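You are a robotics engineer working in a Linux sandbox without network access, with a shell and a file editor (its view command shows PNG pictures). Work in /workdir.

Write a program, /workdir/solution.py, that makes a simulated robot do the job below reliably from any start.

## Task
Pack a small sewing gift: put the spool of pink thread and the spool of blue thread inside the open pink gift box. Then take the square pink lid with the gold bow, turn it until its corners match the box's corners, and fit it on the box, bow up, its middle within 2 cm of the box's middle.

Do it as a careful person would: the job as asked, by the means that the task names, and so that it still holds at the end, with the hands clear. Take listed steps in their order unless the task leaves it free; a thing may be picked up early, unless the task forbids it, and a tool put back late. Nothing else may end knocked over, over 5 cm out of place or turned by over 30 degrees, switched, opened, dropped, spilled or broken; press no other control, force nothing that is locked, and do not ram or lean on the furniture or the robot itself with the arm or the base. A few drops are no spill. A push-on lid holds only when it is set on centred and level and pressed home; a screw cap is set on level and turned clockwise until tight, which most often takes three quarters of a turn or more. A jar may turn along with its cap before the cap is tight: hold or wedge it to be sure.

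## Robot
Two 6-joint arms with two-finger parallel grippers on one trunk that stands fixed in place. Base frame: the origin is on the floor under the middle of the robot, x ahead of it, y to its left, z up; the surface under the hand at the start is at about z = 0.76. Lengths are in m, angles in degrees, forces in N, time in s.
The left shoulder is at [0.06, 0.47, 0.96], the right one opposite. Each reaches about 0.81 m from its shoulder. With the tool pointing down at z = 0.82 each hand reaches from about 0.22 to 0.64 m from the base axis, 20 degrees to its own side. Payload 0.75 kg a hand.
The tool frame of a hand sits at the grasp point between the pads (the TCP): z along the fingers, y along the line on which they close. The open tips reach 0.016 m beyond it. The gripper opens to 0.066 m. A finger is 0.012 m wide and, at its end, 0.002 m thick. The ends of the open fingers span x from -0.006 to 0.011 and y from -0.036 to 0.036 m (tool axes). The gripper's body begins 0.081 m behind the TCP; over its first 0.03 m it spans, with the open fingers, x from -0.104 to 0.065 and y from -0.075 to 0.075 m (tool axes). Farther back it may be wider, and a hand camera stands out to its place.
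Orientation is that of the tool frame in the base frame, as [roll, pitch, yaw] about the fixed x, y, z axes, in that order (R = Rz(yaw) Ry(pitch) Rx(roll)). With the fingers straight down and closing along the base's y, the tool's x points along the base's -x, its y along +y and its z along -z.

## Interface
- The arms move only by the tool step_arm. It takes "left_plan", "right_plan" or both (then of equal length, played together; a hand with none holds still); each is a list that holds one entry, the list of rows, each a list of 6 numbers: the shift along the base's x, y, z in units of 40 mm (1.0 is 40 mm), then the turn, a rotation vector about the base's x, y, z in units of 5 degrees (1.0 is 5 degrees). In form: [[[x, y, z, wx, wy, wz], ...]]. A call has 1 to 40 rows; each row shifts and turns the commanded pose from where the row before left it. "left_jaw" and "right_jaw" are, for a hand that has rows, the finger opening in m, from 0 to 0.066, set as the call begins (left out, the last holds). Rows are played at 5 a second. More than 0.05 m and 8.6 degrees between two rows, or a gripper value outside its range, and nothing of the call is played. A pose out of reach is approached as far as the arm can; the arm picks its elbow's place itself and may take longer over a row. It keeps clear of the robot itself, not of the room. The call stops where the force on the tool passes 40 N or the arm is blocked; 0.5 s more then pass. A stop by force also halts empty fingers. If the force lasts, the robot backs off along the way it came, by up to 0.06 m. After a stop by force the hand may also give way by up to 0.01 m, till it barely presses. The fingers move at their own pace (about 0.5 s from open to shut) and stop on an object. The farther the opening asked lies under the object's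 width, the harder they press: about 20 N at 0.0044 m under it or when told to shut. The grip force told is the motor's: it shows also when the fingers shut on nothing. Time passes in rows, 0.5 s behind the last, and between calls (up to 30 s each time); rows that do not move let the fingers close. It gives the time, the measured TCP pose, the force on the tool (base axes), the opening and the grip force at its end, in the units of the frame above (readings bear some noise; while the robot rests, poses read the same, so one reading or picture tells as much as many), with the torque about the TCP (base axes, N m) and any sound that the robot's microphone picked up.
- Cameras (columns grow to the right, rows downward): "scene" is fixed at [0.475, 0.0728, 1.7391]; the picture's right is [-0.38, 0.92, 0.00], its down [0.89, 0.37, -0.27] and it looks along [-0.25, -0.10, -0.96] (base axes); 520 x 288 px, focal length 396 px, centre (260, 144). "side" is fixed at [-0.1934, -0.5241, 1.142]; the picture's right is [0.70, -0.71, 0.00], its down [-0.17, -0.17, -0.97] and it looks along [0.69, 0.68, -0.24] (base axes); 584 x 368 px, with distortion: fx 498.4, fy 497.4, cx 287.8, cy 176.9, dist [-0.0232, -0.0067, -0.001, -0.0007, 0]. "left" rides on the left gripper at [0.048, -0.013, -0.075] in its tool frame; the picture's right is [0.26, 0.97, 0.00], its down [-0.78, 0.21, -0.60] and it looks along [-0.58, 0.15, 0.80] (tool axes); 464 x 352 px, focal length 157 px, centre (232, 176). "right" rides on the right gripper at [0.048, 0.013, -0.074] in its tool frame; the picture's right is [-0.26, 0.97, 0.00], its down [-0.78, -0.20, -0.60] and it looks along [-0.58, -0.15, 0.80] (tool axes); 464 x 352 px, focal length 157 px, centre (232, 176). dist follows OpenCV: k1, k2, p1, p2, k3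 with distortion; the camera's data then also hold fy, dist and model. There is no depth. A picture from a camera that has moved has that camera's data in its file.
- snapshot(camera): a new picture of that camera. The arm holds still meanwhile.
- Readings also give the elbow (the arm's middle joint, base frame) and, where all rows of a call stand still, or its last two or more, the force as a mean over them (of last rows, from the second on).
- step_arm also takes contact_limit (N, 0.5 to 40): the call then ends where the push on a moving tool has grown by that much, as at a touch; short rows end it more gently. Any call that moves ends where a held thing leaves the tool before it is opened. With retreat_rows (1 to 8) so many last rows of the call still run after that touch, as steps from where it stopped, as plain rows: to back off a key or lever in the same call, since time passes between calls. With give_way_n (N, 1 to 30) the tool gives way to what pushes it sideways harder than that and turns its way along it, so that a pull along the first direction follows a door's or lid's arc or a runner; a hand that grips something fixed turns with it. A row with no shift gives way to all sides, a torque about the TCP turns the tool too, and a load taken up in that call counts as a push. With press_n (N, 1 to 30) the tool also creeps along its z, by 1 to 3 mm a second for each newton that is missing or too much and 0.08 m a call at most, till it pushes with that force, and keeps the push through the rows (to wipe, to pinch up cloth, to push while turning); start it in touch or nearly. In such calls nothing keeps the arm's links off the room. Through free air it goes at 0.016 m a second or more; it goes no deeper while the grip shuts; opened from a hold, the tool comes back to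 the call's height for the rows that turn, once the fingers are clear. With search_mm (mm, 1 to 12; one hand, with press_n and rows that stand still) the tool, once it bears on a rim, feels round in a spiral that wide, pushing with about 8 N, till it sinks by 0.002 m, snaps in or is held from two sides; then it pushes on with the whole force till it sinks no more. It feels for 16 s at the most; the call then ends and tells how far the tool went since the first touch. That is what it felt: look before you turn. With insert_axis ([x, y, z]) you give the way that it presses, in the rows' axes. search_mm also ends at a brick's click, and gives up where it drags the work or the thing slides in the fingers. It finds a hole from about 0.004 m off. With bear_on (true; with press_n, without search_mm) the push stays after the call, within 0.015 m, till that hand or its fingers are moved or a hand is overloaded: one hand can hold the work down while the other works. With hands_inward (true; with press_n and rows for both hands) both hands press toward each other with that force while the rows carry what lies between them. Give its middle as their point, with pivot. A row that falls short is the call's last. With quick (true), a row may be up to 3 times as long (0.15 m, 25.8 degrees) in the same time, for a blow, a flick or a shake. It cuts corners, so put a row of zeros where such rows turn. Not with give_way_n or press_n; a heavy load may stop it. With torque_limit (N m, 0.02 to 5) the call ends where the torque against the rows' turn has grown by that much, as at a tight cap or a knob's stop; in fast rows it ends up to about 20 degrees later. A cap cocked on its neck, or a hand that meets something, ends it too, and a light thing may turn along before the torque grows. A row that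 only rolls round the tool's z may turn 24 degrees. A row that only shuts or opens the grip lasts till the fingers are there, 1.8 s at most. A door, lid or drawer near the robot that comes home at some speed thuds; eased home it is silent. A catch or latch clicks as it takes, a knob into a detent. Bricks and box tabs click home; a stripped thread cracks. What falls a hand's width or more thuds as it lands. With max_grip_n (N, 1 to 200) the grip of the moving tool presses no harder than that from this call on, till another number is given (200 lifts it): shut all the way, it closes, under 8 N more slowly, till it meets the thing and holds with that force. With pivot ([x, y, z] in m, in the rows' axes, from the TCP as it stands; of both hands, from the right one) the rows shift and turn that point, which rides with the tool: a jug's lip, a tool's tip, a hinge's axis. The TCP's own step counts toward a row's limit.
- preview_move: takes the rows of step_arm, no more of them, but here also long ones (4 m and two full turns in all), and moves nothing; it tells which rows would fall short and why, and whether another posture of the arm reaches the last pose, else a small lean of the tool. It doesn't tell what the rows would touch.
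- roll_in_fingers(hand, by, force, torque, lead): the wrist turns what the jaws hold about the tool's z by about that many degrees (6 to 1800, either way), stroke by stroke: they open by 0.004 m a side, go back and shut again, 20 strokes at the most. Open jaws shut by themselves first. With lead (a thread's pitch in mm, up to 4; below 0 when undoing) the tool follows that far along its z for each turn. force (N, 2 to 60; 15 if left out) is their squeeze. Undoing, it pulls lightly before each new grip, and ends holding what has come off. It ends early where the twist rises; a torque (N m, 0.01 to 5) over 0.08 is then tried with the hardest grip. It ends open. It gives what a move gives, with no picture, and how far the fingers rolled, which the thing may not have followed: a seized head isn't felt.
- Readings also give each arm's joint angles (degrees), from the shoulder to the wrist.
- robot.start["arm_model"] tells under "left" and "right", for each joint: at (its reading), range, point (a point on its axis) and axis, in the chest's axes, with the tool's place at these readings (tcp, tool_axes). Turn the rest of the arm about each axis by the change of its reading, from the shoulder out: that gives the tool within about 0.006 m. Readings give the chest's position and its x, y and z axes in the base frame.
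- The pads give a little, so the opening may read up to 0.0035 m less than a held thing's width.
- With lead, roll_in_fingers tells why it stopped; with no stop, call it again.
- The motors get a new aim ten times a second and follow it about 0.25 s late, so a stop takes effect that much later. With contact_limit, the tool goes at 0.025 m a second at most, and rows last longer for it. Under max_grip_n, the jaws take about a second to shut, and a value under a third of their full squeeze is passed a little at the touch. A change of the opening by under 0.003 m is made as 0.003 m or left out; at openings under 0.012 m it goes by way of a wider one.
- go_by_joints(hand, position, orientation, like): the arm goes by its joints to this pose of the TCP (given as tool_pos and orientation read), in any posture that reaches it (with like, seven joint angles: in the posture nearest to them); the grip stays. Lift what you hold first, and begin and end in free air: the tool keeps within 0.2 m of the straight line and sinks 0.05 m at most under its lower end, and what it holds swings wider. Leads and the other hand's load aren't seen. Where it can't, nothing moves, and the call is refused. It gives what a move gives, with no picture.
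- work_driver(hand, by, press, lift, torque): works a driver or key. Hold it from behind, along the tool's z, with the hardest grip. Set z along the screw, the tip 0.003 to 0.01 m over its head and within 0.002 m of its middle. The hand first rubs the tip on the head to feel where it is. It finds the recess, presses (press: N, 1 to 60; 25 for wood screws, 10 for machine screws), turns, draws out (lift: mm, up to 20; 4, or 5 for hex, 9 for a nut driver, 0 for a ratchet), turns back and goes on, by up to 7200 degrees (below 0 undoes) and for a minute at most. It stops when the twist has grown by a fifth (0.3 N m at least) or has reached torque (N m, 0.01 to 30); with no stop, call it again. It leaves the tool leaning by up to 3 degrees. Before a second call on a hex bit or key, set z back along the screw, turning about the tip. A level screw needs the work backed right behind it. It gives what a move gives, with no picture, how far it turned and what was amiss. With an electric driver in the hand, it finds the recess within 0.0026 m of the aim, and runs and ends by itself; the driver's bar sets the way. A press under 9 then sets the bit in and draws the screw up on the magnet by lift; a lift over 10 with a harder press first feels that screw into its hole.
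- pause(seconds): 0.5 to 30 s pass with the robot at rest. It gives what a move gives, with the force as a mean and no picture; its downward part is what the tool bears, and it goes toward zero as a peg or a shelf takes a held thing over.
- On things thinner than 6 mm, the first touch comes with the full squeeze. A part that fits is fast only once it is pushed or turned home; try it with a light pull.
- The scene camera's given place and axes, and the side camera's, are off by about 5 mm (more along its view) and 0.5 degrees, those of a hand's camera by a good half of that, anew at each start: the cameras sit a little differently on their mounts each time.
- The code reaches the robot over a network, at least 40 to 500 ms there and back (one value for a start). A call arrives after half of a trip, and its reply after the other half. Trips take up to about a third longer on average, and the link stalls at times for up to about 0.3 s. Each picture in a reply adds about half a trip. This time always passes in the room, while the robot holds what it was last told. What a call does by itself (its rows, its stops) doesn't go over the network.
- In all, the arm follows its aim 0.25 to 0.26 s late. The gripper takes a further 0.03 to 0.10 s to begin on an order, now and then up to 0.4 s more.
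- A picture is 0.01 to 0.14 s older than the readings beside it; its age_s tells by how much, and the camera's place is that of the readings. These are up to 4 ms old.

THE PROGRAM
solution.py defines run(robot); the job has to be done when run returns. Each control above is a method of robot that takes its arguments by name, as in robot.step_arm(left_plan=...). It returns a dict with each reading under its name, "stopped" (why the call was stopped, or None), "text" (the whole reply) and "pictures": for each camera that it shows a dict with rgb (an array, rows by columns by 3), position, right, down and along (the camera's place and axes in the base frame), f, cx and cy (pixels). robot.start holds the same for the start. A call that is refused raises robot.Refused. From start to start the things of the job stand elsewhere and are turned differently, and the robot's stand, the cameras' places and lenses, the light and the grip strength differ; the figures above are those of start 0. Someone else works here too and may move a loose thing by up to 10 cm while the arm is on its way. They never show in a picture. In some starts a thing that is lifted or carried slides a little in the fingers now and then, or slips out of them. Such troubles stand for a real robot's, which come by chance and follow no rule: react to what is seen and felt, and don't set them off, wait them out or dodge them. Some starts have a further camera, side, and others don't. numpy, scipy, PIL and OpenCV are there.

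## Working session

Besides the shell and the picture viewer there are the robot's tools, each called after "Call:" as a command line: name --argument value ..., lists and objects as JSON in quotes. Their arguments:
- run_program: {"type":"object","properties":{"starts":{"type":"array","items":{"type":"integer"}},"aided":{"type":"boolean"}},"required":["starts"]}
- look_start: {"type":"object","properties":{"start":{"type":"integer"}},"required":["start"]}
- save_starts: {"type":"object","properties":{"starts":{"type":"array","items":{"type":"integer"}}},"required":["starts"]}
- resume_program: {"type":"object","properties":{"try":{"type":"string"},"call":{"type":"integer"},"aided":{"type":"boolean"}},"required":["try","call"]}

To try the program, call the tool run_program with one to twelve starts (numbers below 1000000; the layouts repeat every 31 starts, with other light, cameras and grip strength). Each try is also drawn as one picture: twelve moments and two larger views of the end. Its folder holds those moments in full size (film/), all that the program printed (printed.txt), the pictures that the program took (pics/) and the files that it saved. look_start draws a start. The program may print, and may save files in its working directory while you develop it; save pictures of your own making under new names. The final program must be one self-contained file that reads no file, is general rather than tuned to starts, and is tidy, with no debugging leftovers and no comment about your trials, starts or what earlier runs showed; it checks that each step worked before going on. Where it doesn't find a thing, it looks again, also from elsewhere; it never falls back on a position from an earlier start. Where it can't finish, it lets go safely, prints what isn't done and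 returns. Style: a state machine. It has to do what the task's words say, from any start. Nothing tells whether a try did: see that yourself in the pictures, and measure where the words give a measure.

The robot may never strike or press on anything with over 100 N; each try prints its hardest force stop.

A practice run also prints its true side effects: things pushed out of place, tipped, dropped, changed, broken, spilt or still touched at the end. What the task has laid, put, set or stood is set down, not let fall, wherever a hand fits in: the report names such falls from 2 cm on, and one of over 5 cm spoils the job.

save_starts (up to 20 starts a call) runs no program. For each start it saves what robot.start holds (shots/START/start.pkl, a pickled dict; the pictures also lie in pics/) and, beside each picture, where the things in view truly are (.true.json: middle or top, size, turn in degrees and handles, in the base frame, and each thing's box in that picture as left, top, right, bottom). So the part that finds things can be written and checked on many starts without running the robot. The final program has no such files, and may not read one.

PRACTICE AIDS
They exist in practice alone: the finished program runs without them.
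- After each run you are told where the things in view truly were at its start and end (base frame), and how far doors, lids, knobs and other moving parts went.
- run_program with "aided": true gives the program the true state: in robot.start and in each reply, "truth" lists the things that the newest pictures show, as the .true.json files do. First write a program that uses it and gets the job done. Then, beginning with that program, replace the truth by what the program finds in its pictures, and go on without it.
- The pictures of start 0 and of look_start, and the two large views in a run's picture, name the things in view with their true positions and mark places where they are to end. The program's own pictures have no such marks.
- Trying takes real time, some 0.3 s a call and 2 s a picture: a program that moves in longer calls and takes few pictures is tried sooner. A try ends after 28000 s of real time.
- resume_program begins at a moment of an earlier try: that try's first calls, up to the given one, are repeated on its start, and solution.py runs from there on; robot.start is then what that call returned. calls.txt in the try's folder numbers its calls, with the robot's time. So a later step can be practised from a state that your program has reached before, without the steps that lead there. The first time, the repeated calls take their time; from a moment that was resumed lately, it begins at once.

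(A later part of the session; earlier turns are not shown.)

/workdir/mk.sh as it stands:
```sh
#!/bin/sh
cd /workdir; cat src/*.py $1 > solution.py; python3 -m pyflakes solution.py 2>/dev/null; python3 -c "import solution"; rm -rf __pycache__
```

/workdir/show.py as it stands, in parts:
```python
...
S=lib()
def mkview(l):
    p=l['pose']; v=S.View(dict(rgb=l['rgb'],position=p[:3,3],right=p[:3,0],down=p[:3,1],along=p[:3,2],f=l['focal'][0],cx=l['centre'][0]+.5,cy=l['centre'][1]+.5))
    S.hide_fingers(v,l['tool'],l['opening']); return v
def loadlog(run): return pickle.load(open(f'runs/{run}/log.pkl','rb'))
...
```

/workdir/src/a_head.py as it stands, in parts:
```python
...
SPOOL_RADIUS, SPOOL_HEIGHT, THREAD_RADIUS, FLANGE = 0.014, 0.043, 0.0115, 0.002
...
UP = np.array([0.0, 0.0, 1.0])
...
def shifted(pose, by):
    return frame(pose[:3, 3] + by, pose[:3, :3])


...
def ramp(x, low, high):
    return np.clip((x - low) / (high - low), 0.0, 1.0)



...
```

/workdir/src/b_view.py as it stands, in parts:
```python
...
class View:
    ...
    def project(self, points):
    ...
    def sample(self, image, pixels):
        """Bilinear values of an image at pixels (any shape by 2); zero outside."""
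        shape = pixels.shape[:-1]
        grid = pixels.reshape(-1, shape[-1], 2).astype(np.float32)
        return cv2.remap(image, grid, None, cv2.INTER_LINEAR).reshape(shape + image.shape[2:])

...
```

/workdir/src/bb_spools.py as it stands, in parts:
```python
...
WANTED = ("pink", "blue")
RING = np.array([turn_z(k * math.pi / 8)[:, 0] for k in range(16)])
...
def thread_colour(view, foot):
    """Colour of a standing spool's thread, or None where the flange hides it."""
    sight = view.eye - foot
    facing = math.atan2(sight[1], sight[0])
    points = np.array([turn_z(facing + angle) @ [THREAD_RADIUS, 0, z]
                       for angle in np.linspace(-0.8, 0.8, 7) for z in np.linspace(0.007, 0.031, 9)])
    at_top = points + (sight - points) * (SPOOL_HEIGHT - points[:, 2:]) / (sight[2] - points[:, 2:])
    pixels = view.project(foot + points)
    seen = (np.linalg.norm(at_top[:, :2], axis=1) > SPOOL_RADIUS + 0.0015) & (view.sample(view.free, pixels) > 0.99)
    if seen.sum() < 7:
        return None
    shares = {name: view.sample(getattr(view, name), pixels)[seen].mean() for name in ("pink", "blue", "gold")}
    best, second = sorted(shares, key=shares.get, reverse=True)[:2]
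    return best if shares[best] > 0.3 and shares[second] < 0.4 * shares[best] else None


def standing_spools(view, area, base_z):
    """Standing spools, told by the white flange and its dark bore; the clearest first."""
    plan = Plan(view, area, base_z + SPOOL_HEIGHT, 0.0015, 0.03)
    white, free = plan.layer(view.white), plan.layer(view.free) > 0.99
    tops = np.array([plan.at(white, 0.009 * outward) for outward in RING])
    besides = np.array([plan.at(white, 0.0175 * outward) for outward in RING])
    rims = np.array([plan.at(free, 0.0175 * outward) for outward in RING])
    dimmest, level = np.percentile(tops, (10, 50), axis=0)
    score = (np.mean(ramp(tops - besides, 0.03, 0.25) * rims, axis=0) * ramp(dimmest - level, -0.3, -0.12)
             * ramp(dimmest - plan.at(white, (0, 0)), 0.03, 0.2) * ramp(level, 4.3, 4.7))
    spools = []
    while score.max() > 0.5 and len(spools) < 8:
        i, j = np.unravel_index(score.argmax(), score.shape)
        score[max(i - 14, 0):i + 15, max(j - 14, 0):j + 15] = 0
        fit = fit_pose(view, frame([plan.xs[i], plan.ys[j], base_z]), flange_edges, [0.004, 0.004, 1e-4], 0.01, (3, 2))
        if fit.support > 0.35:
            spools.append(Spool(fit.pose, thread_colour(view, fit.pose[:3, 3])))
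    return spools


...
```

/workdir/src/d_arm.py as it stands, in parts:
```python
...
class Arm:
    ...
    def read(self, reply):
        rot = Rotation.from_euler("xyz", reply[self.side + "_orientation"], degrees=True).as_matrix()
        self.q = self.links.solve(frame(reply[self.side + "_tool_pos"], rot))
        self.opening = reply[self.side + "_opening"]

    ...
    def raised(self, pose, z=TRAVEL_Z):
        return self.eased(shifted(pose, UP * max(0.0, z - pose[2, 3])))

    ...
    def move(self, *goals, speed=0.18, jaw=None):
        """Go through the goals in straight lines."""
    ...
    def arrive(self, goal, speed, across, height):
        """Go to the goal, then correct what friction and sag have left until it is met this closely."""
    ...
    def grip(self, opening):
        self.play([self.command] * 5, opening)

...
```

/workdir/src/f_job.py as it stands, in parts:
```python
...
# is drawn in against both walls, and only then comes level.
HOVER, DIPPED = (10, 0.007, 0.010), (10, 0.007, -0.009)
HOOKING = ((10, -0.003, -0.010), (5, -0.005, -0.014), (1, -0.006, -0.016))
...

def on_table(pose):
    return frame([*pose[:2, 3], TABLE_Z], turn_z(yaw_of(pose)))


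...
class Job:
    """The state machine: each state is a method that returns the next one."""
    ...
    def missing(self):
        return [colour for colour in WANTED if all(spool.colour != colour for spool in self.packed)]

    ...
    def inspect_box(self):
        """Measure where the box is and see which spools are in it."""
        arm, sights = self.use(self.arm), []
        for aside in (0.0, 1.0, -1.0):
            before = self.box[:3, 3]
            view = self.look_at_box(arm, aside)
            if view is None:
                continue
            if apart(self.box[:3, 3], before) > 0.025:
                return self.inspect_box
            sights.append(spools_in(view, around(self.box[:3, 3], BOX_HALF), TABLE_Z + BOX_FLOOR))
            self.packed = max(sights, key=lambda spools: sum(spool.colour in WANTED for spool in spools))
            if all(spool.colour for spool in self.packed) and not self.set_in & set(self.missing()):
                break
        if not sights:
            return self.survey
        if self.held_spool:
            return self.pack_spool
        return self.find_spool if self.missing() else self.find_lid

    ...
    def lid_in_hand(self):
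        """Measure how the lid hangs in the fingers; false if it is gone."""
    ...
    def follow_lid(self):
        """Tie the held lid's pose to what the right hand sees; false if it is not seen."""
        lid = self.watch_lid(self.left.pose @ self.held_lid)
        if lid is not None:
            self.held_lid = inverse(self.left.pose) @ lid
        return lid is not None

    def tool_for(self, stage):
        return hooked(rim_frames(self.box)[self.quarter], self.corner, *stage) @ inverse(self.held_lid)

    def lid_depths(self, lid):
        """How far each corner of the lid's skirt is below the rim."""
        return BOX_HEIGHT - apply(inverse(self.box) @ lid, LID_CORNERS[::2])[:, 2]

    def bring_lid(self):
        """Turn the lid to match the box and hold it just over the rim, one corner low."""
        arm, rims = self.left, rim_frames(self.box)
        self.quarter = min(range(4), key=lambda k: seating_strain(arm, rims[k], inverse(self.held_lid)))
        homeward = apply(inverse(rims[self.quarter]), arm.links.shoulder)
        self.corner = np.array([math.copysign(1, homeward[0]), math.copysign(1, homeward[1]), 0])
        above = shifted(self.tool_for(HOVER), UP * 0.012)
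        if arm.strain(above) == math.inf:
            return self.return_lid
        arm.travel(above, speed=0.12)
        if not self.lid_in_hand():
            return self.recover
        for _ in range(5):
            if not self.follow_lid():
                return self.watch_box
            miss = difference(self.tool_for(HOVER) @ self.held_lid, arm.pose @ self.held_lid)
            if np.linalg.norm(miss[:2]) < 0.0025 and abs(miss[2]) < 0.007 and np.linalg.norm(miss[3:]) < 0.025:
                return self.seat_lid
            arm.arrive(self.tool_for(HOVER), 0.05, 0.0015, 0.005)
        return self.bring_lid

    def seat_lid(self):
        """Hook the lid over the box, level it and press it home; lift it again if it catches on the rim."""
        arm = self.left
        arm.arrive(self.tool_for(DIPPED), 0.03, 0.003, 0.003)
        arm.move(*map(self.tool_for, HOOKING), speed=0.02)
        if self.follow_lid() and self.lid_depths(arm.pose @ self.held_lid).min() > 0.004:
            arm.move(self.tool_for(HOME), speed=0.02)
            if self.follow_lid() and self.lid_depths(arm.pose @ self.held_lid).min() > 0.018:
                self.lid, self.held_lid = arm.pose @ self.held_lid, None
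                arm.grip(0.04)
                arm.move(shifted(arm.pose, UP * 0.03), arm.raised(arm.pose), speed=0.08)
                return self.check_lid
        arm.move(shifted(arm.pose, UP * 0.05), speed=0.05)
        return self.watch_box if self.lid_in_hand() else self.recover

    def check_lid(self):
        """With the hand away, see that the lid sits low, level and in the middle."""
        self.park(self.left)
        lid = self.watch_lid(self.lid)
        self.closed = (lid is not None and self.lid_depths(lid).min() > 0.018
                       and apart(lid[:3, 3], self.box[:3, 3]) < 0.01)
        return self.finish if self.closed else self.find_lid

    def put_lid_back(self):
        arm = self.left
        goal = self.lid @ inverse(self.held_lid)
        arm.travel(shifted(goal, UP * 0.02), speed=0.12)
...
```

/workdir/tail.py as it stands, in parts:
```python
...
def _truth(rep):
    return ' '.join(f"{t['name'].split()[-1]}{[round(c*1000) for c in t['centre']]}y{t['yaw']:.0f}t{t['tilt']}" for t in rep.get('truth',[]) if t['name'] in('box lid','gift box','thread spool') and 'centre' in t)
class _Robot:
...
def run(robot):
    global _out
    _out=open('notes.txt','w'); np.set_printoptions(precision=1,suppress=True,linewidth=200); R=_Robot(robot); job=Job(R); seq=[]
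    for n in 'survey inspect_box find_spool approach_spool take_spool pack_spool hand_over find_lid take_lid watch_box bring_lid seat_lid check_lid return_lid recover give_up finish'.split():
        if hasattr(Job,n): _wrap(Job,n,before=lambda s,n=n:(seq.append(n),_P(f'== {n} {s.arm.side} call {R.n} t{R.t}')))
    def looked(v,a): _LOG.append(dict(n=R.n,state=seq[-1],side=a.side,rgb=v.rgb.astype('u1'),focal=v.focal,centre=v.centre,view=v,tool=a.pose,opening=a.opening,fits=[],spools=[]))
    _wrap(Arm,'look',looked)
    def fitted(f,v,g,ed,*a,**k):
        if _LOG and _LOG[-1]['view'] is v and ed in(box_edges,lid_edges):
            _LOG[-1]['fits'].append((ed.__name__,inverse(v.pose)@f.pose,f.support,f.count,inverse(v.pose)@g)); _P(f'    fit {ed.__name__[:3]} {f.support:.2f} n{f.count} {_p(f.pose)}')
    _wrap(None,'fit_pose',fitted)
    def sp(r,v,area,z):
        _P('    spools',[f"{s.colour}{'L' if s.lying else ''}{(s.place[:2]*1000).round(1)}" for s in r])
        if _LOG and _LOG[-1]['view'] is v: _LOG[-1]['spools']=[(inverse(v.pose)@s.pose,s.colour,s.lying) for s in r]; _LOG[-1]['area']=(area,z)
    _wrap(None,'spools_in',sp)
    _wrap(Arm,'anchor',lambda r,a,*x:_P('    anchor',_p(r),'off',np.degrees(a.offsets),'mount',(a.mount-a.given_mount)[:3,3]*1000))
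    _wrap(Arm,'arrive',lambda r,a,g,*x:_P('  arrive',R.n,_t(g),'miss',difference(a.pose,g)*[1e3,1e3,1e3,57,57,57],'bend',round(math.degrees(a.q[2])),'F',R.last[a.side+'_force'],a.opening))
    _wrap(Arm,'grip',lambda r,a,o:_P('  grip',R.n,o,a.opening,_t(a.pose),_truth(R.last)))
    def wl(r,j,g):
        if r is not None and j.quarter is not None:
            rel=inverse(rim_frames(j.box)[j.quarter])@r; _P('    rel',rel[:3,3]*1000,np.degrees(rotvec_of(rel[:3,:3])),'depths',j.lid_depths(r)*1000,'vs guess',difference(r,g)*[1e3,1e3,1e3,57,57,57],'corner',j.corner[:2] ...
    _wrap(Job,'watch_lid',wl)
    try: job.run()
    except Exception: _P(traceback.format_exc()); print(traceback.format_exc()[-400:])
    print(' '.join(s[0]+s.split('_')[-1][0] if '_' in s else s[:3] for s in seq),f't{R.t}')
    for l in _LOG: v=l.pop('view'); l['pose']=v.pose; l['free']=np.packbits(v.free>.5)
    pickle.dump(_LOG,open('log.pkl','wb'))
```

View /workdir/v/t.png

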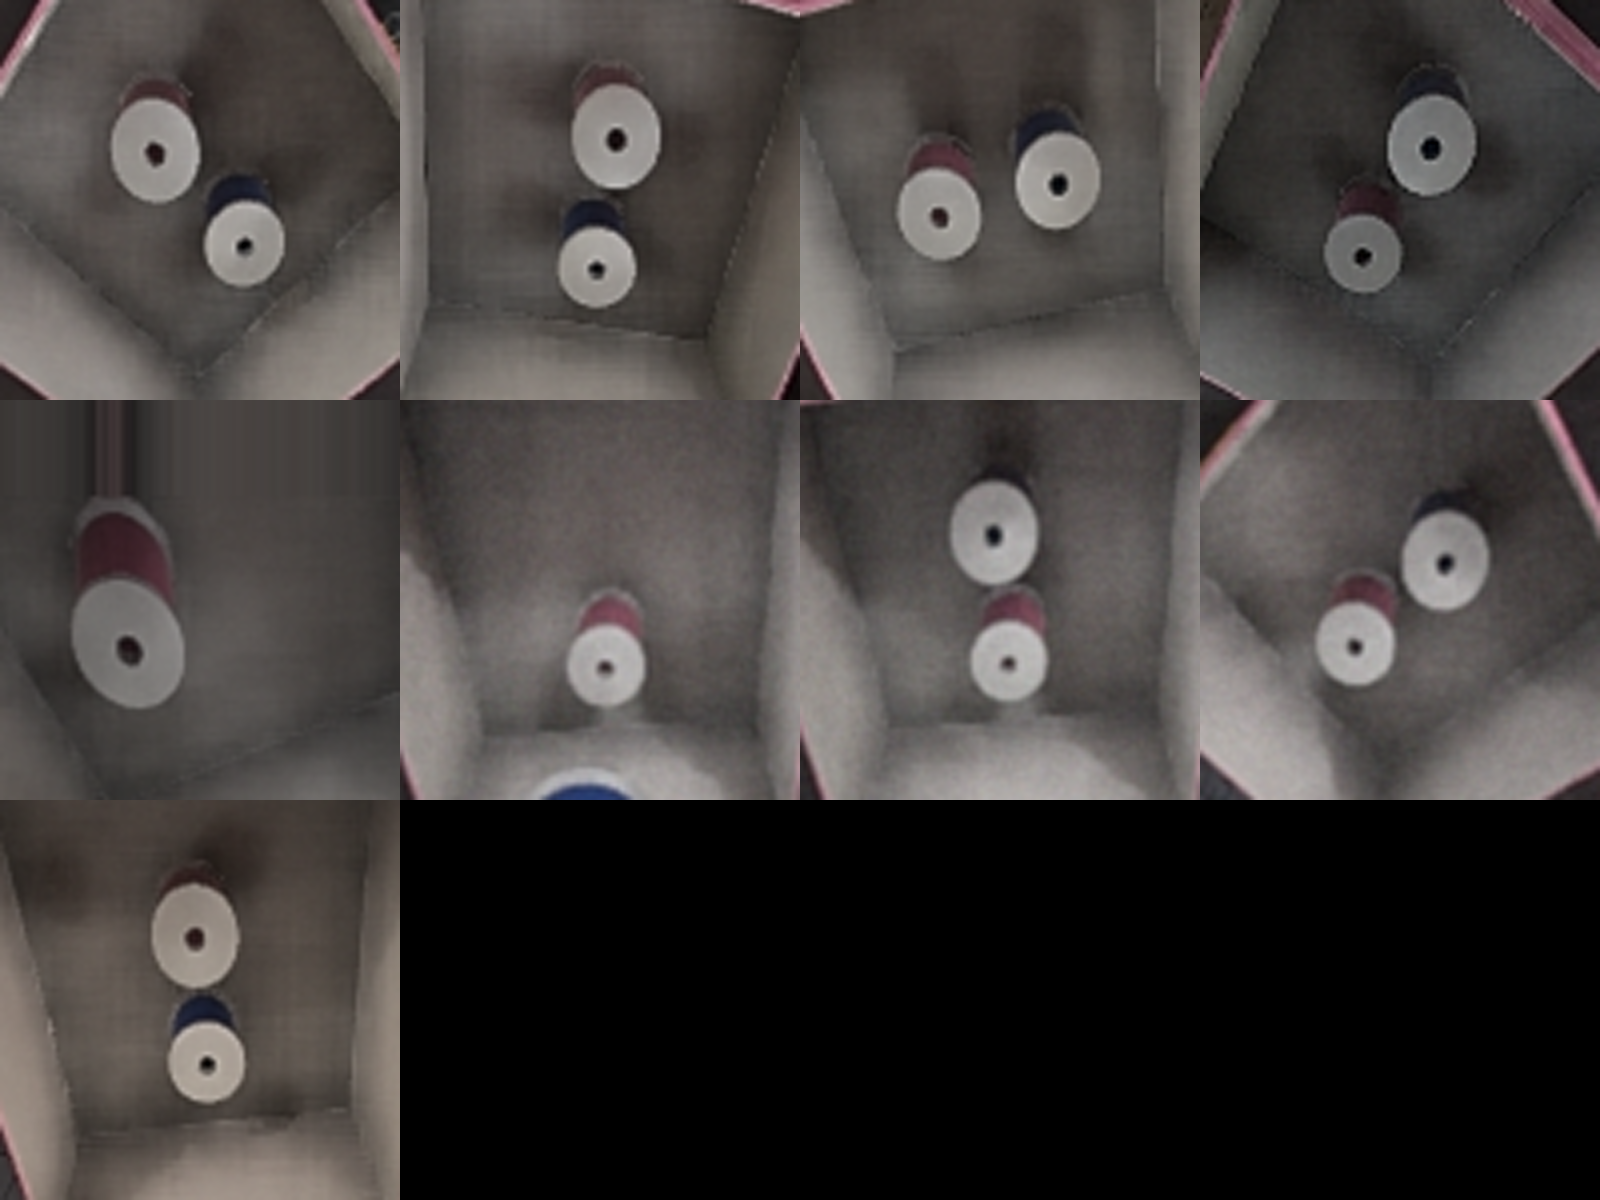

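```bash
cd /workdir && python3 - <<'E'
s=open('src/bb_spools.py').read()
a=s.index("    shares = {name"); b=s.index("def standing_spools")
s=s[:a]+'''    flange = view.sample(view.rgb, view.project(foot + UP * SPOOL_HEIGHT + 0.009 * RING))
    red, green, blue = np.log((np.median(view.sample(view.rgb, pixels)[seen], axis=0) + 2) / np.median(flange, axis=0))
    DBG.append((red - green, blue - green, seen.sum(), np.median(flange)))
    if green - blue > 0.45:
        return "yellow"
    if blue - red > 0.22 and blue - green > 0.1:
        return "blue"
    return "pink" if red - green > 0.18 and green - blue < 0.1 else None


'''+s[b:]
s=s.replace("ramp(level, 4.3, 4.7)","ramp(level, 3.8, 4.2)")
open('/tmp/bb.py','w').write(s); open('src/bb_spools.py','w').write(s.replace("    DBG.append((red - green, blue - green, seen.sum(), np.median(flange)))\n",""))
E
cat > t6.py <<'E'
from show import *
exec(open('/tmp/bb.py').read(),S.ns); DBG=S.ns['DBG']=[]
pts=[]
for run in sys.argv[1:]:
    L=[l for l in loadlog(run) if 'area' in l][:26]
    for l in L:
        v=mkview(l); DBG.clear(); sp=S.ns['standing_spools'](v,*l['area'])
        print(run[4:],l['n'],l['state'][:6],[(c or '-')[0] for p,c,ly in l['spools']],'->',[(s.colour or '-')[0] for s in sp],np.array(DBG).round(2).tolist())
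E
python3 t6.py 008_start10 008_start1 008_start16 | cut -c1-190
```

```text
start10 5 inspec [] -> [] []
start10 7 find_s ['b', 'g', 'p'] -> ['b', 'y', 'p', '-'] [[-0.62, 0.66, 63.0, 184.06], [0.18, -1.15, 54.0, 206.43], [0.5, 0.18, 63.0, 200.98], [0.1, -0.08, 63.0, 81.46]]
start10 9 approa ['b', 'g', 'p'] -> ['b', 'y', 'p'] [[-0.57, 0.63, 63.0, 194.21], [0.16, -0.83, 34.0, 218.93], [0.45, 0.18, 54.0, 212.03]]
start10 11 take_s ['g', 'p'] -> ['y', 'p'] [[0.19, -1.3, 59.0, 254.08], [0.48, 0.19, 50.0, 251.75]]
start10 17 inspec [] -> [] []
start10 26 inspec ['p'] -> ['p'] [[0.28, 0.06, 32.0, 146.2]]
start10 28 find_s ['b', 'g'] -> ['b', 'y'] [[-0.54, 0.65, 63.0, 176.57], [0.19, -1.39, 37.0, 197.94]]
start10 30 approa ['b'] -> ['b', 'p'] [[-0.42, 0.59, 54.0, 183.18], [0.47, 0.19, 63.0, 149.09]]
start10 32 take_s ['b'] -> ['b'] [[-0.4, 0.56, 48.0, 171.22]]
start10 38 inspec ['p'] -> ['p'] [[0.28, 0.08, 32.0, 153.97]]
start10 47 inspec ['-', 'p'] -> ['b', 'p'] [[-0.03, 0.34, 54.0, 149.56], [0.3, 0.06, 32.0, 148.46]]
start10 49 inspec ['-', 'p'] -> ['b', 'p'] [[-0.02, 0.33, 59.0, 153.04], [0.29, 0.04, 29.0, 148.83]]
start10 51 inspec ['-', 'p'] -> ['b', 'p'] [[-0.03, 0.29, 48.0, 147.07], [0.4, 0.13, 50.0, 149.76]]
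start10 53 find_s ['g'] -> ['p', 'y'] [[0.48, 0.19, 63.0, 163.67], [0.19, -1.2, 61.0, 223.55]]
start10 55 find_s [] -> [] []
start10 57 find_s [] -> ['b', 'p'] [[-0.2, 0.51, 63.0, 147.13], [0.57, 0.17, 63.0, 142.13]]
start10 59 find_s ['g'] -> ['y', '-'] [[0.2, -1.45, 63.0, 203.93], [0.12, -0.08, 63.0, 83.05]]
start10 61 find_s [] -> [] []
start10 64 find_s [] -> [] []
start10 66 find_s [] -> [] []
start10 69 find_s [] -> [] []
start10 71 find_s [] -> ['p', 'p'] [[0.42, 0.26, 63.0, 130.55], [0.52, 0.15, 63.0, 125.47]]
start10 73 find_s [] -> ['b', 'p'] [[-0.23, 0.46, 63.0, 148.54], [0.53, 0.12, 63.0, 148.35]]
start10 75 find_s ['g'] -> ['y', '-'] [[0.2, -1.48, 63.0, 192.99], [0.12, -0.08, 63.0, 77.57]]
start10 77 find_s [] -> [] []
start10 80 find_s [] -> [] []
start1 5 inspec [] -> [] []
start1 7 find_s ['p'] -> ['p'] [[0.49, 0.2, 61.0, 154.68]]
start1 9 approa ['p', '-'] -> ['p', '-'] [[0.46, 0.16, 52.0, 149.47]]
start1 11 take_s ['p'] -> ['p'] [[0.45, 0.17, 43.0, 204.84]]
start1 17 inspec [] -> [] []
start1 19 hand_o [] -> [] []
start1 30 approa ['p'] -> ['p'] [[0.45, 0.15, 54.0, 154.68]]
start1 32 take_s ['p'] -> ['p'] [[0.45, 0.15, 54.0, 162.52]]
start1 38 inspec [] -> [] []
start1 47 inspec ['p'] -> ['p'] [[0.36, 0.13, 59.0, 183.94]]
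start1 50 find_s ['b', 'g'] -> ['b', 'y'] [[-0.55, 0.66, 63.0, 170.44], [0.2, -1.38, 63.0, 173.74]]
start1 52 approa ['b', 'g'] -> ['b', 'y'] [[-0.35, 0.56, 50.0, 179.19], [0.18, -1.11, 59.0, 184.83]]
start1 54 take_s ['b'] -> ['b'] [[-0.31, 0.56, 45.0, 203.8]]
start1 60 inspec ['p'] -> ['p'] [[0.51, 0.17, 61.0, 116.75]]
start1 62 hand_o [] -> [] []
start1 71 approa ['b'] -> ['b'] [[-0.32, 0.53, 59.0, 137.53]]
start1 73 take_s ['b'] -> ['b'] [[-0.26, 0.47, 54.0, 163.73]]
start1 80 inspec ['p'] -> ['p'] [[0.39, 0.15, 55.0, 172.1]]
start1 89 inspec ['-', 'p'] -> ['-', 'p'] [[0.12, 0.1, 29.0, 155.66], [0.36, 0.11, 59.0, 176.14]]
start1 91 inspec ['-', 'p'] -> ['-', 'p'] [[0.09, 0.19, 43.0, 154.84], [0.36, 0.11, 59.0, 171.3]]
start1 93 inspec ['-', 'p'] -> ['b', 'p'] [[0.01, 0.26, 48.0, 158.72], [0.42, 0.15, 54.0, 183.06]]
start1 96 find_s ['g'] -> ['y'] [[0.19, -1.14, 61.0, 175.62]]
start1 98 find_s [] -> [] []
start1 100 find_s [] -> [] []
start1 102 find_s [] -> ['-'] [[0.12, -0.07, 63.0, 65.91]]
start1 104 find_s [] -> [] []
start16 5 inspec [] -> [] []
start16 7 find_s ['p'] -> ['p'] [[0.51, 0.19, 63.0, 185.24]]
start16 9 approa ['p'] -> ['p'] [[0.48, 0.16, 54.0, 179.47]]
start16 11 take_s ['p'] -> ['p'] [[0.51, 0.16, 27.0, 198.9]]
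start16 13 take_s ['p'] -> ['p'] [[0.43, 0.13, 36.0, 202.79]]
start16 20 inspec [] -> [] []
start16 33 inspec ['p'] -> ['p'] [[0.24, -0.0, 25.0, 138.02]]
start16 35 find_s ['b', 'g'] -> ['b', 'y'] [[-0.45, 0.58, 61.0, 183.27], [0.19, -1.22, 55.0, 188.28]]
start16 37 approa ['b', 'g'] -> ['b', 'y'] [[-0.42, 0.55, 54.0, 172.53], [0.19, -1.11, 54.0, 175.1]]
start16 39 take_s ['b'] -> ['b'] [[-0.38, 0.54, 43.0, 206.56]]
start16 46 inspec ['p'] -> ['p'] [[0.25, 0.02, 22.0, 138.34]]
start16 55 inspec ['p', 'b'] -> ['p', 'b'] [[0.28, 0.02, 27.0, 141.64], [-0.14, 0.44, 55.0, 160.72]]
```

```bash
cd /workdir && python3 - <<'E'
s=open('src/bb_spools.py').read()
s=s.replace('"pink" if red - green > 0.18 and green - blue < 0.1 else None','"pink" if red - green > 0.22 and green - blue < 0.03 else None').replace("ramp(level, 3.8, 4.2)","ramp(level, 4.1, 4.5)")
open('src/bb_spools.py','w').write(s)
s=open('src/f_job.py').read()
a=s.index("HOVER, DIPPED ="); b=s.index("\n\ndef on_table")
s=s[:a]+'''HOVER, DIPPED, DRAWN_IN = (7, 0.005, 0.008), (7, 0.005, -0.006), (7, -0.0015, -0.007)
SUNK, HOME = (4, -0.002, -0.020), (0, 0.0, -0.031)
'''+s[b:]
a=s.index("    def seat_lid("); b=s.index("    def check_lid(")
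s=s[:a]+'''    def seat_lid(self):
        """Hook the lid over the box, level it and press it home; lift it again if it catches on the rim."""
        arm = self.left
        arm.arrive(self.tool_for(DIPPED), 0.03, 0.002, 0.002)
        if self.follow_lid():
            arm.arrive(self.tool_for(DRAWN_IN), 0.015, 0.0015, 0.004)
            arm.move(self.tool_for(SUNK), speed=0.02)
            if self.sunk_by(0.003):
                arm.move(self.tool_for(HOME), speed=0.02)
                if self.sunk_by(0.020):
                    return self.release_lid
        arm.move(shifted(arm.pose, UP * 0.04), speed=0.05)
        return self.watch_box if self.lid_in_hand() else self.recover

    def sunk_by(self, depth):
        return self.follow_lid() and self.lid_depths(self.left.pose @ self.held_lid).min() > depth

    def release_lid(self):
        """Open the fingers and rise."""
        arm = self.left
        self.lid, self.held_lid = arm.pose @ self.held_lid, None
        arm.grip(0.04)
        arm.move(shifted(arm.pose, UP * 0.03), arm.raised(arm.pose), speed=0.08)
        return self.check_lid

'''+s[b:]
s=s.replace('''            if np.linalg.norm(miss[:2]) < 0.0025 and abs(miss[2]) < 0.007 and np.linalg.norm(miss[3:]) < 0.025:''','''            if np.linalg.norm(miss[:2]) < 0.003 and abs(miss[2]) < 0.007 and np.linalg.norm(miss[3:]) < 0.025:''')
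s=s.replace('''            self.packed = max(sights, key=lambda spools: sum(spool.colour in WANTED for spool in spools))
            if all(spool.colour for spool in self.packed) and not self.set_in & set(self.missing()):
                break
''','''            self.packed = max(sights, key=len)
            for spool, colour in zip([spool for spool in self.packed if spool.colour is None],
                                     [colour for colour in self.missing() if colour in self.set_in]):
                spool.colour = colour
            if all(spool.colour for spool in self.packed) and not self.set_in & set(self.missing()):
                break
''')
open('src/f_job.py','w').write(s)
s=open('tail.py').read()
s=s.replace("seat_lid check_lid","seat_lid release_lid check_lid").replace("t['name'] in('box lid','gift box','thread spool') and","t['name'] in _SHOW and").replace("_T={}","_SHOW=['box lid','gift box','thread spool']")
s=s.replace("seq.append(n),","seq.append(n),_SHOW.__setitem__(slice(None),['box lid','gift box'] if n.endswith('lid') or n=='watch_box' else ['gift box','thread spool']),")
open('tail.py','w').write(s)
E
cat > lidonly.py <<'E'

Job.missing=lambda s: []
_rel=Job.release_lid; _cyc=[0]
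def _again(s):
    _cyc[0]+=1
    if _cyc[0]>=4: return _rel(s)
    s.left.move(shifted(s.left.pose,UP*.05),speed=.03); s.lid_in_hand(); return s.watch_box
Job.release_lid=_again
E
cat > lidlog.sh <<'E'
#!/bin/sh
for r in "$@"; do echo "#### $r"; sed -n '/== bring_lid/,$p' runs/$r/notes.txt | grep -E "rel |== (seat|release|recover|find|check|take|ret|give)|!!|arrive|right lid|right box" | sed 's/vs guess/vg/; s/corner.*F/F/; s/  */ /g' | cut -c1-170; done
E
chmod +x lidlog.sh; ./mk.sh "tail.py lidonly.py"
```

```text
(no output)
```

Call:
run_program --starts '[16,9,0,1]' --aided true

```text
start 16: the program ran to its end; ended at 159 s after 105 calls; force stops 0; side effects: none; picture: runs/009_start16/film.png
truly, at the start (base frame, m): thread spool middle [0.47, -0.221, 0.781], turned 18.0 degrees; gift box top [0.408, -0.063, 0.765], turned 40.0 degrees; thread spool middle [0.333, -0.205, 0.781], turned -54.0 degrees; box lid middle [0.35, 0.401, 0.786], turned 20.0 degrees; gift box middle [0.408, -0.063, 0.81], turned 40.0 degrees; thread spool middle [0.345, -0.28, 0.781], turned -90.0 degrees; left clip lever middle [0.562, -0.252, 0.788], turned to -1.4 degrees (shut -29.0, open 20.0); binder clip middle [0.549, -0.244, 0.78], turned -123.0 degrees
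truly, at the end (base frame, m): thread spool middle [0.47, -0.221, 0.781], turned 18.0 degrees; thread spool middle [0.333, -0.205, 0.781], turned -54.0 degrees; box lid middle [0.412, -0.075, 0.858], turned -47.0 degrees; gift box middle [0.412, -0.074, 0.81], turned 43.0 degrees; thread spool middle [0.345, -0.28, 0.781], turned -90.0 degrees; right clip lever middle [0.564, -0.63, 0.788], turned to -1.3 degrees (shut -29.0, open 20.0); binder clip middle [0.552, -0.639, 0.78], turned -52.0 degrees
truly, parts that move: left clip lever turns from -29 (shut) to 20 (open) degrees: -1.4 at the start, -1.4 to -1.4 on the way, -1.4 at the end; napkin box lid turns from 0 (shut) to 150 (open) degrees: -0 at the start, -0 to -0 on the way, -0 at the end; right clip lever turns from -29 (shut) to 20 (open) degrees: -1.3 at the start, -1.3 to -1.3 on the way, -1.3 at the end
Done: both spools are in the box and the lid is on.
sur ib fl tl wb bl sl wb bl sl rl wb bl sl rl wb bl sl rl wb bl sl rl cl fin t159.1

start 9: the program ran to its end; ended at 132 s after 87 calls; force stops 0; side effects: none; picture: runs/009_start9/film.png
truly, at the start (base frame, m): thread spool middle [0.491, -0.064, 0.781], turned -105.0 degrees; gift box top [0.347, 0.038, 0.764], turned -35.0 degrees; thread spool middle [0.395, -0.124, 0.781], turned 69.0 degrees; box lid middle [0.324, 0.247, 0.786], turned 74.0 degrees; gift box middle [0.347, 0.038, 0.808], turned -35.0 degrees; thread spool middle [0.395, -0.283, 0.781], turned -90.0 degrees; left clip lever middle [0.612, -0.302, 0.788], turned to -1.4 degrees (shut -29.0, open 20.0); binder clip middle [0.599, -0.294, 0.78], turned -123.0 degrees
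truly, at the end (base frame, m): thread spool middle [0.491, -0.064, 0.781], turned -105.0 degrees; thread spool middle [0.395, -0.124, 0.781], turned 69.0 degrees; box lid middle [0.352, 0.021, 0.857], turned 148.0 degrees; gift box middle [0.352, 0.022, 0.808], turned -32.0 degrees; thread spool middle [0.395, -0.283, 0.781], turned -90.0 degrees
truly, parts that move: left clip lever turns from -29 (shut) to 20 (open) degrees: -1.4 at the start, -1.4 to -1.4 on the way, -1.4 at the end
Done: both spools are in the box and the lid is on.
sur ib fl tl wb bl sl rl wb bl sl rl wb bl sl rl wb bl sl rl cl fin t132.4

start 0: the program ran to its end; ended at 168 s after 119 calls; force stops 0; side effects: none; picture: runs/009_start0/film.png
truly, at the start (base frame, m): thread spool middle [0.375, -0.077, 0.781], turned -67.0 degrees; gift box top [0.402, 0.047, 0.764], turned -5.0 degrees; thread spool middle [0.459, -0.153, 0.781], turned -172.0 degrees; box lid middle [0.332, 0.215, 0.786], turned -5.0 degrees; gift box middle [0.402, 0.047, 0.808], turned -5.0 degrees; thread spool middle [0.416, -0.27, 0.781], turned -90.0 degrees
truly, at the end (base frame, m): thread spool middle [0.375, -0.077, 0.781], turned -67.0 degrees; thread spool middle [0.459, -0.153, 0.781], turned -172.0 degrees; box lid middle [0.415, 0.036, 0.857], turned -4.0 degrees; gift box middle [0.415, 0.037, 0.808], turned -4.0 degrees; thread spool middle [0.416, -0.27, 0.781], turned -90.0 degrees; left clip lever middle [0.562, -0.352, 0.788], turned to -1.4 degrees (shut -29.0, open 20.0); binder clip middle [0.549, -0.344, 0.78], turned -123.0 degrees
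truly, parts that move: left clip lever turns from -29 (shut) to 20 (open) degrees: -1.4 at the start, -1.4 to -1.4 on the way, -1.4 at the end
Done: both spools are in the box and the lid is on.
sur ib fl tl wb bl sl wb bl sl rl wb bl sl rl wb bl sl rl wb bl sl rl cl fin t168.2

start 1: the program ran to its end; ended at 153 s after 94 calls; force stops 0; side effects: none; picture: runs/009_start1/film.png
truly, at the start (base frame, m): thread spool middle [0.346, -0.077, 0.781], turned -131.0 degrees; gift box top [0.387, 0.13, 0.764], turned 154.0 degrees; thread spool middle [0.322, -0.154, 0.781], turned 2.0 degrees; box lid middle [0.369, 0.44, 0.786], turned 38.0 degrees; gift box middle [0.387, 0.13, 0.808], turned 154.0 degrees; thread spool middle [0.345, -0.237, 0.781], turned -90.0 degrees; orange stitched napkin middle [0.679, 0.297, 0.775], its own corners [[0.542, 0.421, 0.775], [0.55, 0.178, 0.775], [0.799, 0.182, 0.776], [0.791, 0.425, 0.775]], 100% lying open; felt pressing board middle [0.675, 0.3, 0.768], turned -90.0 degrees; left clip lever middle [0.562, -0.252, 0.788], turned to -1.4 degrees (shut -29.0, open 20.0); binder clip middle [0.549, -0.244, 0.78], turned -123.0 degrees
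truly, at the end (base frame, m): thread spool middle [0.346, -0.077, 0.781], turned -131.0 degrees; thread spool middle [0.322, -0.154, 0.781], turned 2.0 degrees; box lid middle [0.395, 0.118, 0.857], turned -25.0 degrees; gift box middle [0.394, 0.118, 0.808], turned 155.0 degrees; thread spool middle [0.345, -0.237, 0.781], turned -90.0 degrees; right clip lever middle [0.564, -0.63, 0.788], turned to -1.3 degrees (shut -29.0, open 20.0); binder clip middle [0.552, -0.639, 0.78], turned -52.0 degrees
truly, parts that move: left clip lever turns from -29 (shut) to 20 (open) degrees: -1.4 at the start, -1.4 to -1.4 on the way, -1.4 at the end; right clip lever turns from -29 (shut) to 20 (open) degrees: -1.3 at the start, -1.3 to -1.3 on the way, -1.3 at the end
Done: both spools are in the box and the lid is on.
sur ib fl tl tl wb bl sl rl wb bl sl rl wb bl sl rl wb bl sl rl cl fin t153.3
```

```bash
cd /workdir && ./lidlog.sh 009_start16 | head -48; ./lidlog.sh 009_start0 | head -62
```

```text
#### 009_start16
 pic 25 right lid[411, -40, 891]y-49t5 box[408, -63, 810]y40t1
 rel [-14.9 15.9 6.6] [-5.9 -2.1 1.1] depths [-11.2 3. -16.2 -1.9] vg [ 8.8 10.6 2.5 0.8 1.2 0.6] F [-13.3, 19.9, -2.7]
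 arrive 27 (399.0 -64.5 934.9 h-51 l35.0) miss [-0.5 -0.5 1. -0.2 -0. -0. ] bend 57 F [14.9, -22.5, 0.1] 0.0148
 pic 28 right lid[407, -53, 905]y-50t7 box[408, -63, 810]y40t1
 rel [-5.5 4.5 20.9] [-5.1 -5.1 0.2] depths [-21. -8.6 -33.2 -20.8] vg [-0.4 -0. -0.2 -0.1 0.1 0.2] F [14.9, -22.5, 0.1]
== seat_lid left call 28 t56.0
 arrive 29 (399.3 -64.3 921.0 h-52 l35.1) miss [-1.9 0.6 -0.6 0.2 -0.1 0.1] bend 59 F [2.7, -4.0, 7.4] 0.0148
 pic 30 right lid[406, -52, 889]y-50t6 box[408, -63, 810]y40t1
 rel [-7.3 4.7 5.7] [-4.5 -4.9 -0.3] depths [ -5.2 5.5 -17. -6.2] vg [ 0.3 0. 0.4 0.2 -0.2 -0.3] F [2.7, -4.0, 7.4]
 arrive 31 (398.6 -73.4 919.5 h-51 l35.1) miss [-0.6 0.2 -2.2 0.3 -0. -0.3] bend 56 F [-12.2, 19.8, -2.5] 0.0148
 pic 33 right lid[407, -66, 877]y-49t5 box[406, -65, 812]y40t3
 rel [ 1. -3.7 -7.3] [-5.1 0.5 -0.8] depths [ 0.6 12.9 1.7 14.1] vg [-2.6 2.4 -0.2 1.9 3.7 -0.7] F [-11.9, 22.6, 0.3]
 pic 37 right lid[405, -65, 916]y-50t4 box[406, -65, 810]y40t1
 pic 40 right lid[416, -45, 917]y-48t5 box[406, -65, 810]y40t1
 rel [-7.1 19.1 33.1] [-5.3 -3.2 1.5] depths [-35.8 -22.8 -43.4 -30.4] vg [ 8.7 11.2 3. 0.7 1.2 1.2] F [13.6, -22.4, 0.6]
 arrive 41 (396.7 -65.4 934.7 h-51 l38.7) miss [ 0.5 1.2 -2.1 -0.1 -0.1 -0.1] bend 62 F [3.6, -2.7, 7.0] 0.0148
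 pic 42 right lid[407, -53, 901]y-50t7 box[406, -65, 810]y40t1
 rel [-6.2 7.1 17.6] [-4.7 -5. -0.4] depths [-17.2 -5.8 -29.3 -17.9] vg [ 0.1 0.4 -0.3 0.2 -0.1 -0.2] F [3.6, -2.7, 7.0]
== seat_lid left call 42 t72.5
 arrive 43 (396.8 -65.6 920.9 h-51 l38.8) miss [-0.9 -0.1 0. 0.1 -0.2 -0.3] bend 63 F [2.4, -4.5, 5.4] 0.0148
 pic 44 right lid[406, -54, 890]y-50t7 box[406, -65, 810]y40t1
 rel [-5.7 5. 6.7] [-4.5 -5.1 -0.4] depths [ -5.9 4.9 -18.2 -7.4] vg [ 0.2 -0. 0.7 0.1 -0.3 -0.1] F [2.4, -4.5, 5.4]
 arrive 45 (396.0 -74.6 919.3 h-51 l38.8) miss [-0.7 -0.2 -0.2 0.2 -0.2 0.1] bend 60 F [-10.4, 21.4, -1.9] 0.0148
 pic 47 right lid[406, -65, 871]y-49t4 box[406, -66, 810]y40t1
 rel [ 0.3 -0.2 -12.4] [-2.7 -2.9 -0.7] depths [12.6 19.2 5.6 12.1] vg [ 0.6 0.9 -0.4 0.3 -0.4 -0.6] F [-11.2, 21.8, -0.6]
 pic 49 right lid[407, -68, 858]y-49t1 box[407, -67, 810]y41t1
 rel [ 0.9 -0.3 -25.8] [ 0.3 -0. -0.5] depths [26.3 25.4 26.2 25.4] vg [-0.1 0.2 -0.1 0.8 0.3 0.2] F [-11.5, 21.2, 1.7]
== release_lid left call 49 t80.7
 pic 53 right lid[407, -67, 905]y-49t1 box[407, -67, 810]y41t1
 pic 56 right lid[418, -46, 920]y-48t5 box[407, -67, 810]y41t1
 rel [-8.2 20.9 35.7] [-5. -3.3 1.1] depths [-37.8 -25.7 -45.6 -33.5] vg [ 8.2 11.9 2.7 0.7 1.1 1.2] F [14.8, -23.0, 0.5]
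 arrive 58 (397.9 -68.8 935.2 h-51 l39.7) miss [-1. -1. 1.1 -0. -0. -0.5] bend 61 F [5.9, -10.6, -5.6] 0.0148
 pic 59 right lid[407, -58, 906]y-50t6 box[407, -67, 810]y41t1
 rel [-4.8 4.1 22.3] [-4.7 -4.9 -0.8] depths [-21.9 -10.7 -33.9 -22.6] vg [ 0.2 -0.3 1.3 0.1 -0.2 -0.2] F [5.9, -10.6, -5.6]
== seat_lid left call 59 t92.5
 arrive 60 (397.8 -68.2 920.0 h-50 l39.7) miss [-0.8 1.3 0.2 0.1 -0.1 0.3] bend 63 F [2.2, -3.8, 5.9] 0.0148
 pic 61 right lid[407, -55, 888]y-49t7 box[407, -67, 810]y41t1
 rel [-6.4 5.7 5.1] [-4.7 -5. 0.1] depths [ -4.8 6.6 -16.9 -5.5] vg [ 0.3 -0.6 -1. -0. -0.1 -0.1] F [2.2, -3.8, 5.9]
 arrive 62 (397.0 -76.8 920.0 h-50 l39.6) miss [-0.4 0.3 -2. 0. -0.1 -0. ] bend 61 F [-10.6, 19.6, -1.4] 0.0148
 pic 64 right lid[408, -67, 870]y-49t4 box[408, -68, 810]y41t1
 rel [ 0.1 0.6 -14.3] [-2.3 -3.1 -0.6] depths [15.3 20.9 7.7 13.4] vg [ 0.6 1.2 0. 0.4 -0.4 -0.6] F [-10.4, 20.9, -1.7]
 pic 66 right lid[409, -69, 858]y-48t1 box[409, -69, 810]y41t1
 rel [ -0.5 0.5 -26.3] [ 0.3 -0.1 -0.2] depths [26.8 26.1 26.6 25.9] vg [ 0.5 0.1 -0.3 0.4 -0.1 -0.1] F [-10.1, 21.0, 1.6]
== release_lid left call 66 t101.2
 pic 70 right lid[408, -70, 909]y-48t1 box[409, -70, 810]y42t1
 pic 73 right lid[418, -48, 918]y-47t6 box[409, -70, 810]y42t1
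 rel [-8. 19.2 33.9] [-5.4 -3.6 1.2] depths [-36.2 -23.1 -44.7 -31.6] vg [ 8.5 11.6 3.4 0.7 1.1 1.3] F [13.6, -23.0, -0.3]
#### 009_start0
 pic 24 right lid[392, 60, 907]y-4t6 box[402, 47, 808]y-5t0
 rel [ 9.1 -11.8 23.1] [4.5 4.4 0.1] depths [-23. -33.8 -12.5 -23.3] vg [-1.9 6.3 1.4 -0.1 0.5 -0. ] F [-10.3, 16.1, -4.1]
 arrive 25 (396.5 50.1 927.3 h-4 l15.5) miss [ 0.3 -0.1 1.4 -0.1 -0.4 -0.3] bend 64 F [-6.0, 10.7, 0.5] 0.0166
 pic 26 right lid[395, 53, 905]y-4t7 box[402, 47, 808]y-5t0
 rel [ 4.7 -5.2 21.5] [ 4.9 5.4 -0.3] depths [-22. -33.8 -9.1 -20.9] vg [ 0.1 -0.2 0.1 0.1 -0. -0.1] F [-6.0, 10.7, 0.5]
== seat_lid left call 26 t52.9
 arrive 28 (396.3 50.5 913.2 h-4 l15.5) miss [ 0.2 1. -0.4 -0. 0.3 0.1] bend 65 F [4.1, -7.4, -5.6] 0.0151
 pic 29 right lid[395, 54, 887]y-3t7 box[402, 47, 808]y-5t0
 rel [ 6.1 -5.3 3. ] [5.4 4.2 1.3] depths [ -1.4 -14.5 8.6 -4.5] vg [-0.7 -1.1 -2.7 -0.4 0.5 1.2] F [4.1, -7.4, -5.6]
 arrive 31 (402.3 44.3 914.7 h-5 l15.9) miss [-0.6 -0.9 0.3 0.1 -0.2 -0.1] bend 62 F [-10.4, 17.1, -3.3] 0.0151
 pic 33 right lid[403, 44, 873]y-4t9 box[407, 44, 810]y-5t2
 rel [-0. 0.1 -9.3] [1.6 8.4 1.2] depths [ 1.2 -2.8 21.4 17.3] vg [ 4.1 1.7 0. 1. -5.3 0.7] F [-10.5, 11.2, 1.7]
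 pic 37 right lid[404, 45, 913]y-4t9 box[407, 44, 808]y-4t0
 pic 40 right lid[399, 58, 918]y-4t7 box[407, 44, 808]y-4t0
 rel [ 6.5 -11.5 36. ] [ 4.7 4.5 -0.2] depths [-35.8 -47. -25. -36.2] vg [-0.5 6.1 3.1 0.1 0.1 -0.1] F [14.0, -19.0, 1.0]
 arrive 41 (402.8 50.1 928.3 h-6 l12.2) miss [-0.7 0.8 -1.3 0.1 -0. -0. ] bend 60 F [1.8, -2.3, 6.1] 0.0151
 pic 42 right lid[399, 53, 900]y-4t7 box[407, 44, 808]y-4t0
 rel [ 6. -6.3 18.6] [ 4.6 5. -0.4] depths [-19.3 -30.2 -7.1 -18. ] vg [ 0.4 0.1 0.1 0.3 -0.1 -0.2] F [1.8, -2.3, 6.1]
== seat_lid left call 42 t70.2
 arrive 43 (402.6 50.3 914.3 h-5 l12.3) miss [-0.7 -0. -0.7 -0.2 -0.3 0.1] bend 62 F [2.1, -2.2, 5.6] 0.0151
 pic 44 right lid[399, 52, 887]y-4t8 box[407, 44, 808]y-4t0
 rel [ 5.6 -4.4 5.6] [ 5.4 5.2 -0.1] depths [ -5.4 -18.5 7.2 -5.9] vg [-0.1 -1.1 0.4 -0.3 0. 0.1] F [2.1, -2.2, 5.6]
 arrive 45 (408.3 44.0 913.0 h-5 l12.1) miss [-0. -0.5 -1.2 -0.2 0.1 -0. ] bend 59 F [-14.1, 15.8, -2.9] 0.0151
 pic 47 right lid[406, 44, 869]y-4t4 box[408, 43, 808]y-4t0
 rel [ 0.1 -1.5 -12.7] [3.5 2.5 0.1] depths [14. 5.4 19.9 11.3] vg [-0.3 1.5 0.3 -0.8 0.3 0.1] F [-13.2, 16.4, -2.7]
 pic 49 right lid[409, 42, 856]y-4t0 box[409, 42, 808]y-4t0
 rel [ -0.4 -0.6 -25.5] [ 0.5 -0.2 0.1] depths [26.4 25.2 25.8 24.6] vg [-0.3 0. 0.8 -0.1 0.4 0.2] F [-13.0, 18.0, 3.9]
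== release_lid left call 49 t78.1
 pic 53 right lid[409, 41, 904]y-4t0 box[409, 42, 808]y-4t0
 pic 55 right lid[409, 41, 905]y-4t0 box[409, 42, 808]y-4t0
 pic 57 right lid[409, 41, 906]y-4t0 box[409, 42, 808]y-4t0
 pic 59 right lid[409, 40, 907]y-4t0 box[409, 42, 808]y-4t0
 pic 61 right lid[409, 40, 908]y-4t1 box[409, 42, 808]y-4t0
 pic 64 right lid[402, 57, 919]y-4t8 box[409, 42, 808]y-4t0
 rel [ 6. -11.2 34.8] [ 6.1 4.5 -0.6] depths [-33. -47.6 -21.9 -36.6] vg [ 0.2 5.9 1.8 -0.5 0.1 -0.4] F [14.0, -19.0, 0.9]
 arrive 65 (404.4 48.4 930.7 h-5 l12.2) miss [ 0.3 -0.3 -1.5 -0.1 0. 0.1] bend 59 F [-10.1, 13.9, -0.1] 0.0151
 pic 66 right lid[402, 50, 903]y-3t7 box[409, 42, 808]y-4t0
 rel [ 4.7 -3.8 19.4] [5.1 5.1 0.2] depths [-19.4 -31.7 -7.2 -19.4] vg [ 0.3 -1.3 0.9 -0. -0.1 0.2] F [-10.1, 13.9, -0.1]
== seat_lid left call 66 t99.0
 arrive 67 (404.0 49.7 915.7 h-5 l12.0) miss [-0.5 0.3 0.3 0.4 -0.1 0.1] bend 60 F [1.3, -3.3, 5.1] 0.0151
 pic 68 right lid[400, 52, 890]y-3t7 box[409, 42, 808]y-4t0
 rel [ 6.8 -7.9 5.2] [ 4.4 5.3 -0.2] depths [ -6.3 -16.8 6.4 -4.1] vg [-0.6 1.9 -1.2 0.2 -0.3 -0.3] F [1.3, -3.3, 5.1]
 arrive 69 (410.9 41.1 915.8 h-5 l11.9) miss [-0.3 0.1 -1.4 -0. 0.1 -0.3] bend 57 F [-13.3, 16.3, -3.0] 0.0151
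 pic 71 right lid[410, 42, 872]y-3t4 box[410, 40, 808]y-4t0
 rel [ -2. 0.6 -11.9] [ 2.8 2.2 -1.9] depths [12.6 5.9 18. 11.3] vg [ 0.4 -0. 0.8 0.2 0.7 -0.2] F [-14.7, 17.8, -2.9]
 pic 73 right lid[410, 41, 857]y-2t1 box[410, 41, 808]y-3t0
 rel [ 0.6 0.5 -26.8] [ 0.2 -0.1 0.8] depths [27.1 26.7 26.9 26.4] vg [-0.6 -1.1 0.6 0.1 0.5 0.3] F [-13.4, 18.9, 1.1]
== release_lid left call 73 t107.0
 pic 77 right lid[410, 41, 905]y-2t1 box[410, 41, 808]y-2t0
 pic 79 right lid[410, 40, 906]y-2t1 box[410, 41, 808]y-2t0
 pic 81 right lid[410, 40, 907]y-2t1 box[410, 41, 808]y-2t0
 pic 83 right lid[410, 40, 908]y-2t1 box[410, 41, 808]y-2t0
 pic 85 right lid[410, 39, 909]y-2t1 box[410, 41, 808]y-2t0
 pic 88 right lid[404, 53, 921]y-3t7 box[410, 41, 808]y-2t0
 rel [ 5.9 -10.2 36.1] [6.1 4.7 0.1] depths [-34.3 -49. -23.1 -37.8] vg [ 0.7 4.6 1.6 -0.6 -0.1 -0.3] F [13.0, -18.2, 0.7]
 arrive 89 (406.6 45.7 930.6 h-4 l12.0) miss [-0.5 -0.1 1. -0.3 -0.1 0.2] bend 57 F [-6.0, 8.8, 1.5] 0.0151
 pic 90 right lid[404, 48, 905]y-3t7 box[410, 41, 808]y-2t0
 rel [ 5.6 -3.6 21.5] [5.6 4.9 0.4] depths [-20.6 -34.1 -8.8 -22.3] vg [ 0.1 -1.4 0.3 -0.3 0.1 0.1] F [-6.0, 8.8, 1.5]
== seat_lid left call 90 t127.7
 arrive 92 (406.3 47.1 916.0 h-4 l12.0) miss [ 0.4 0.8 0.3 -0. 0.2 0.1] bend 59 F [11.8, -15.3, -1.9] 0.0151
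 pic 93 right lid[404, 50, 890]y-3t6 box[410, 41, 808]y-2t0
```

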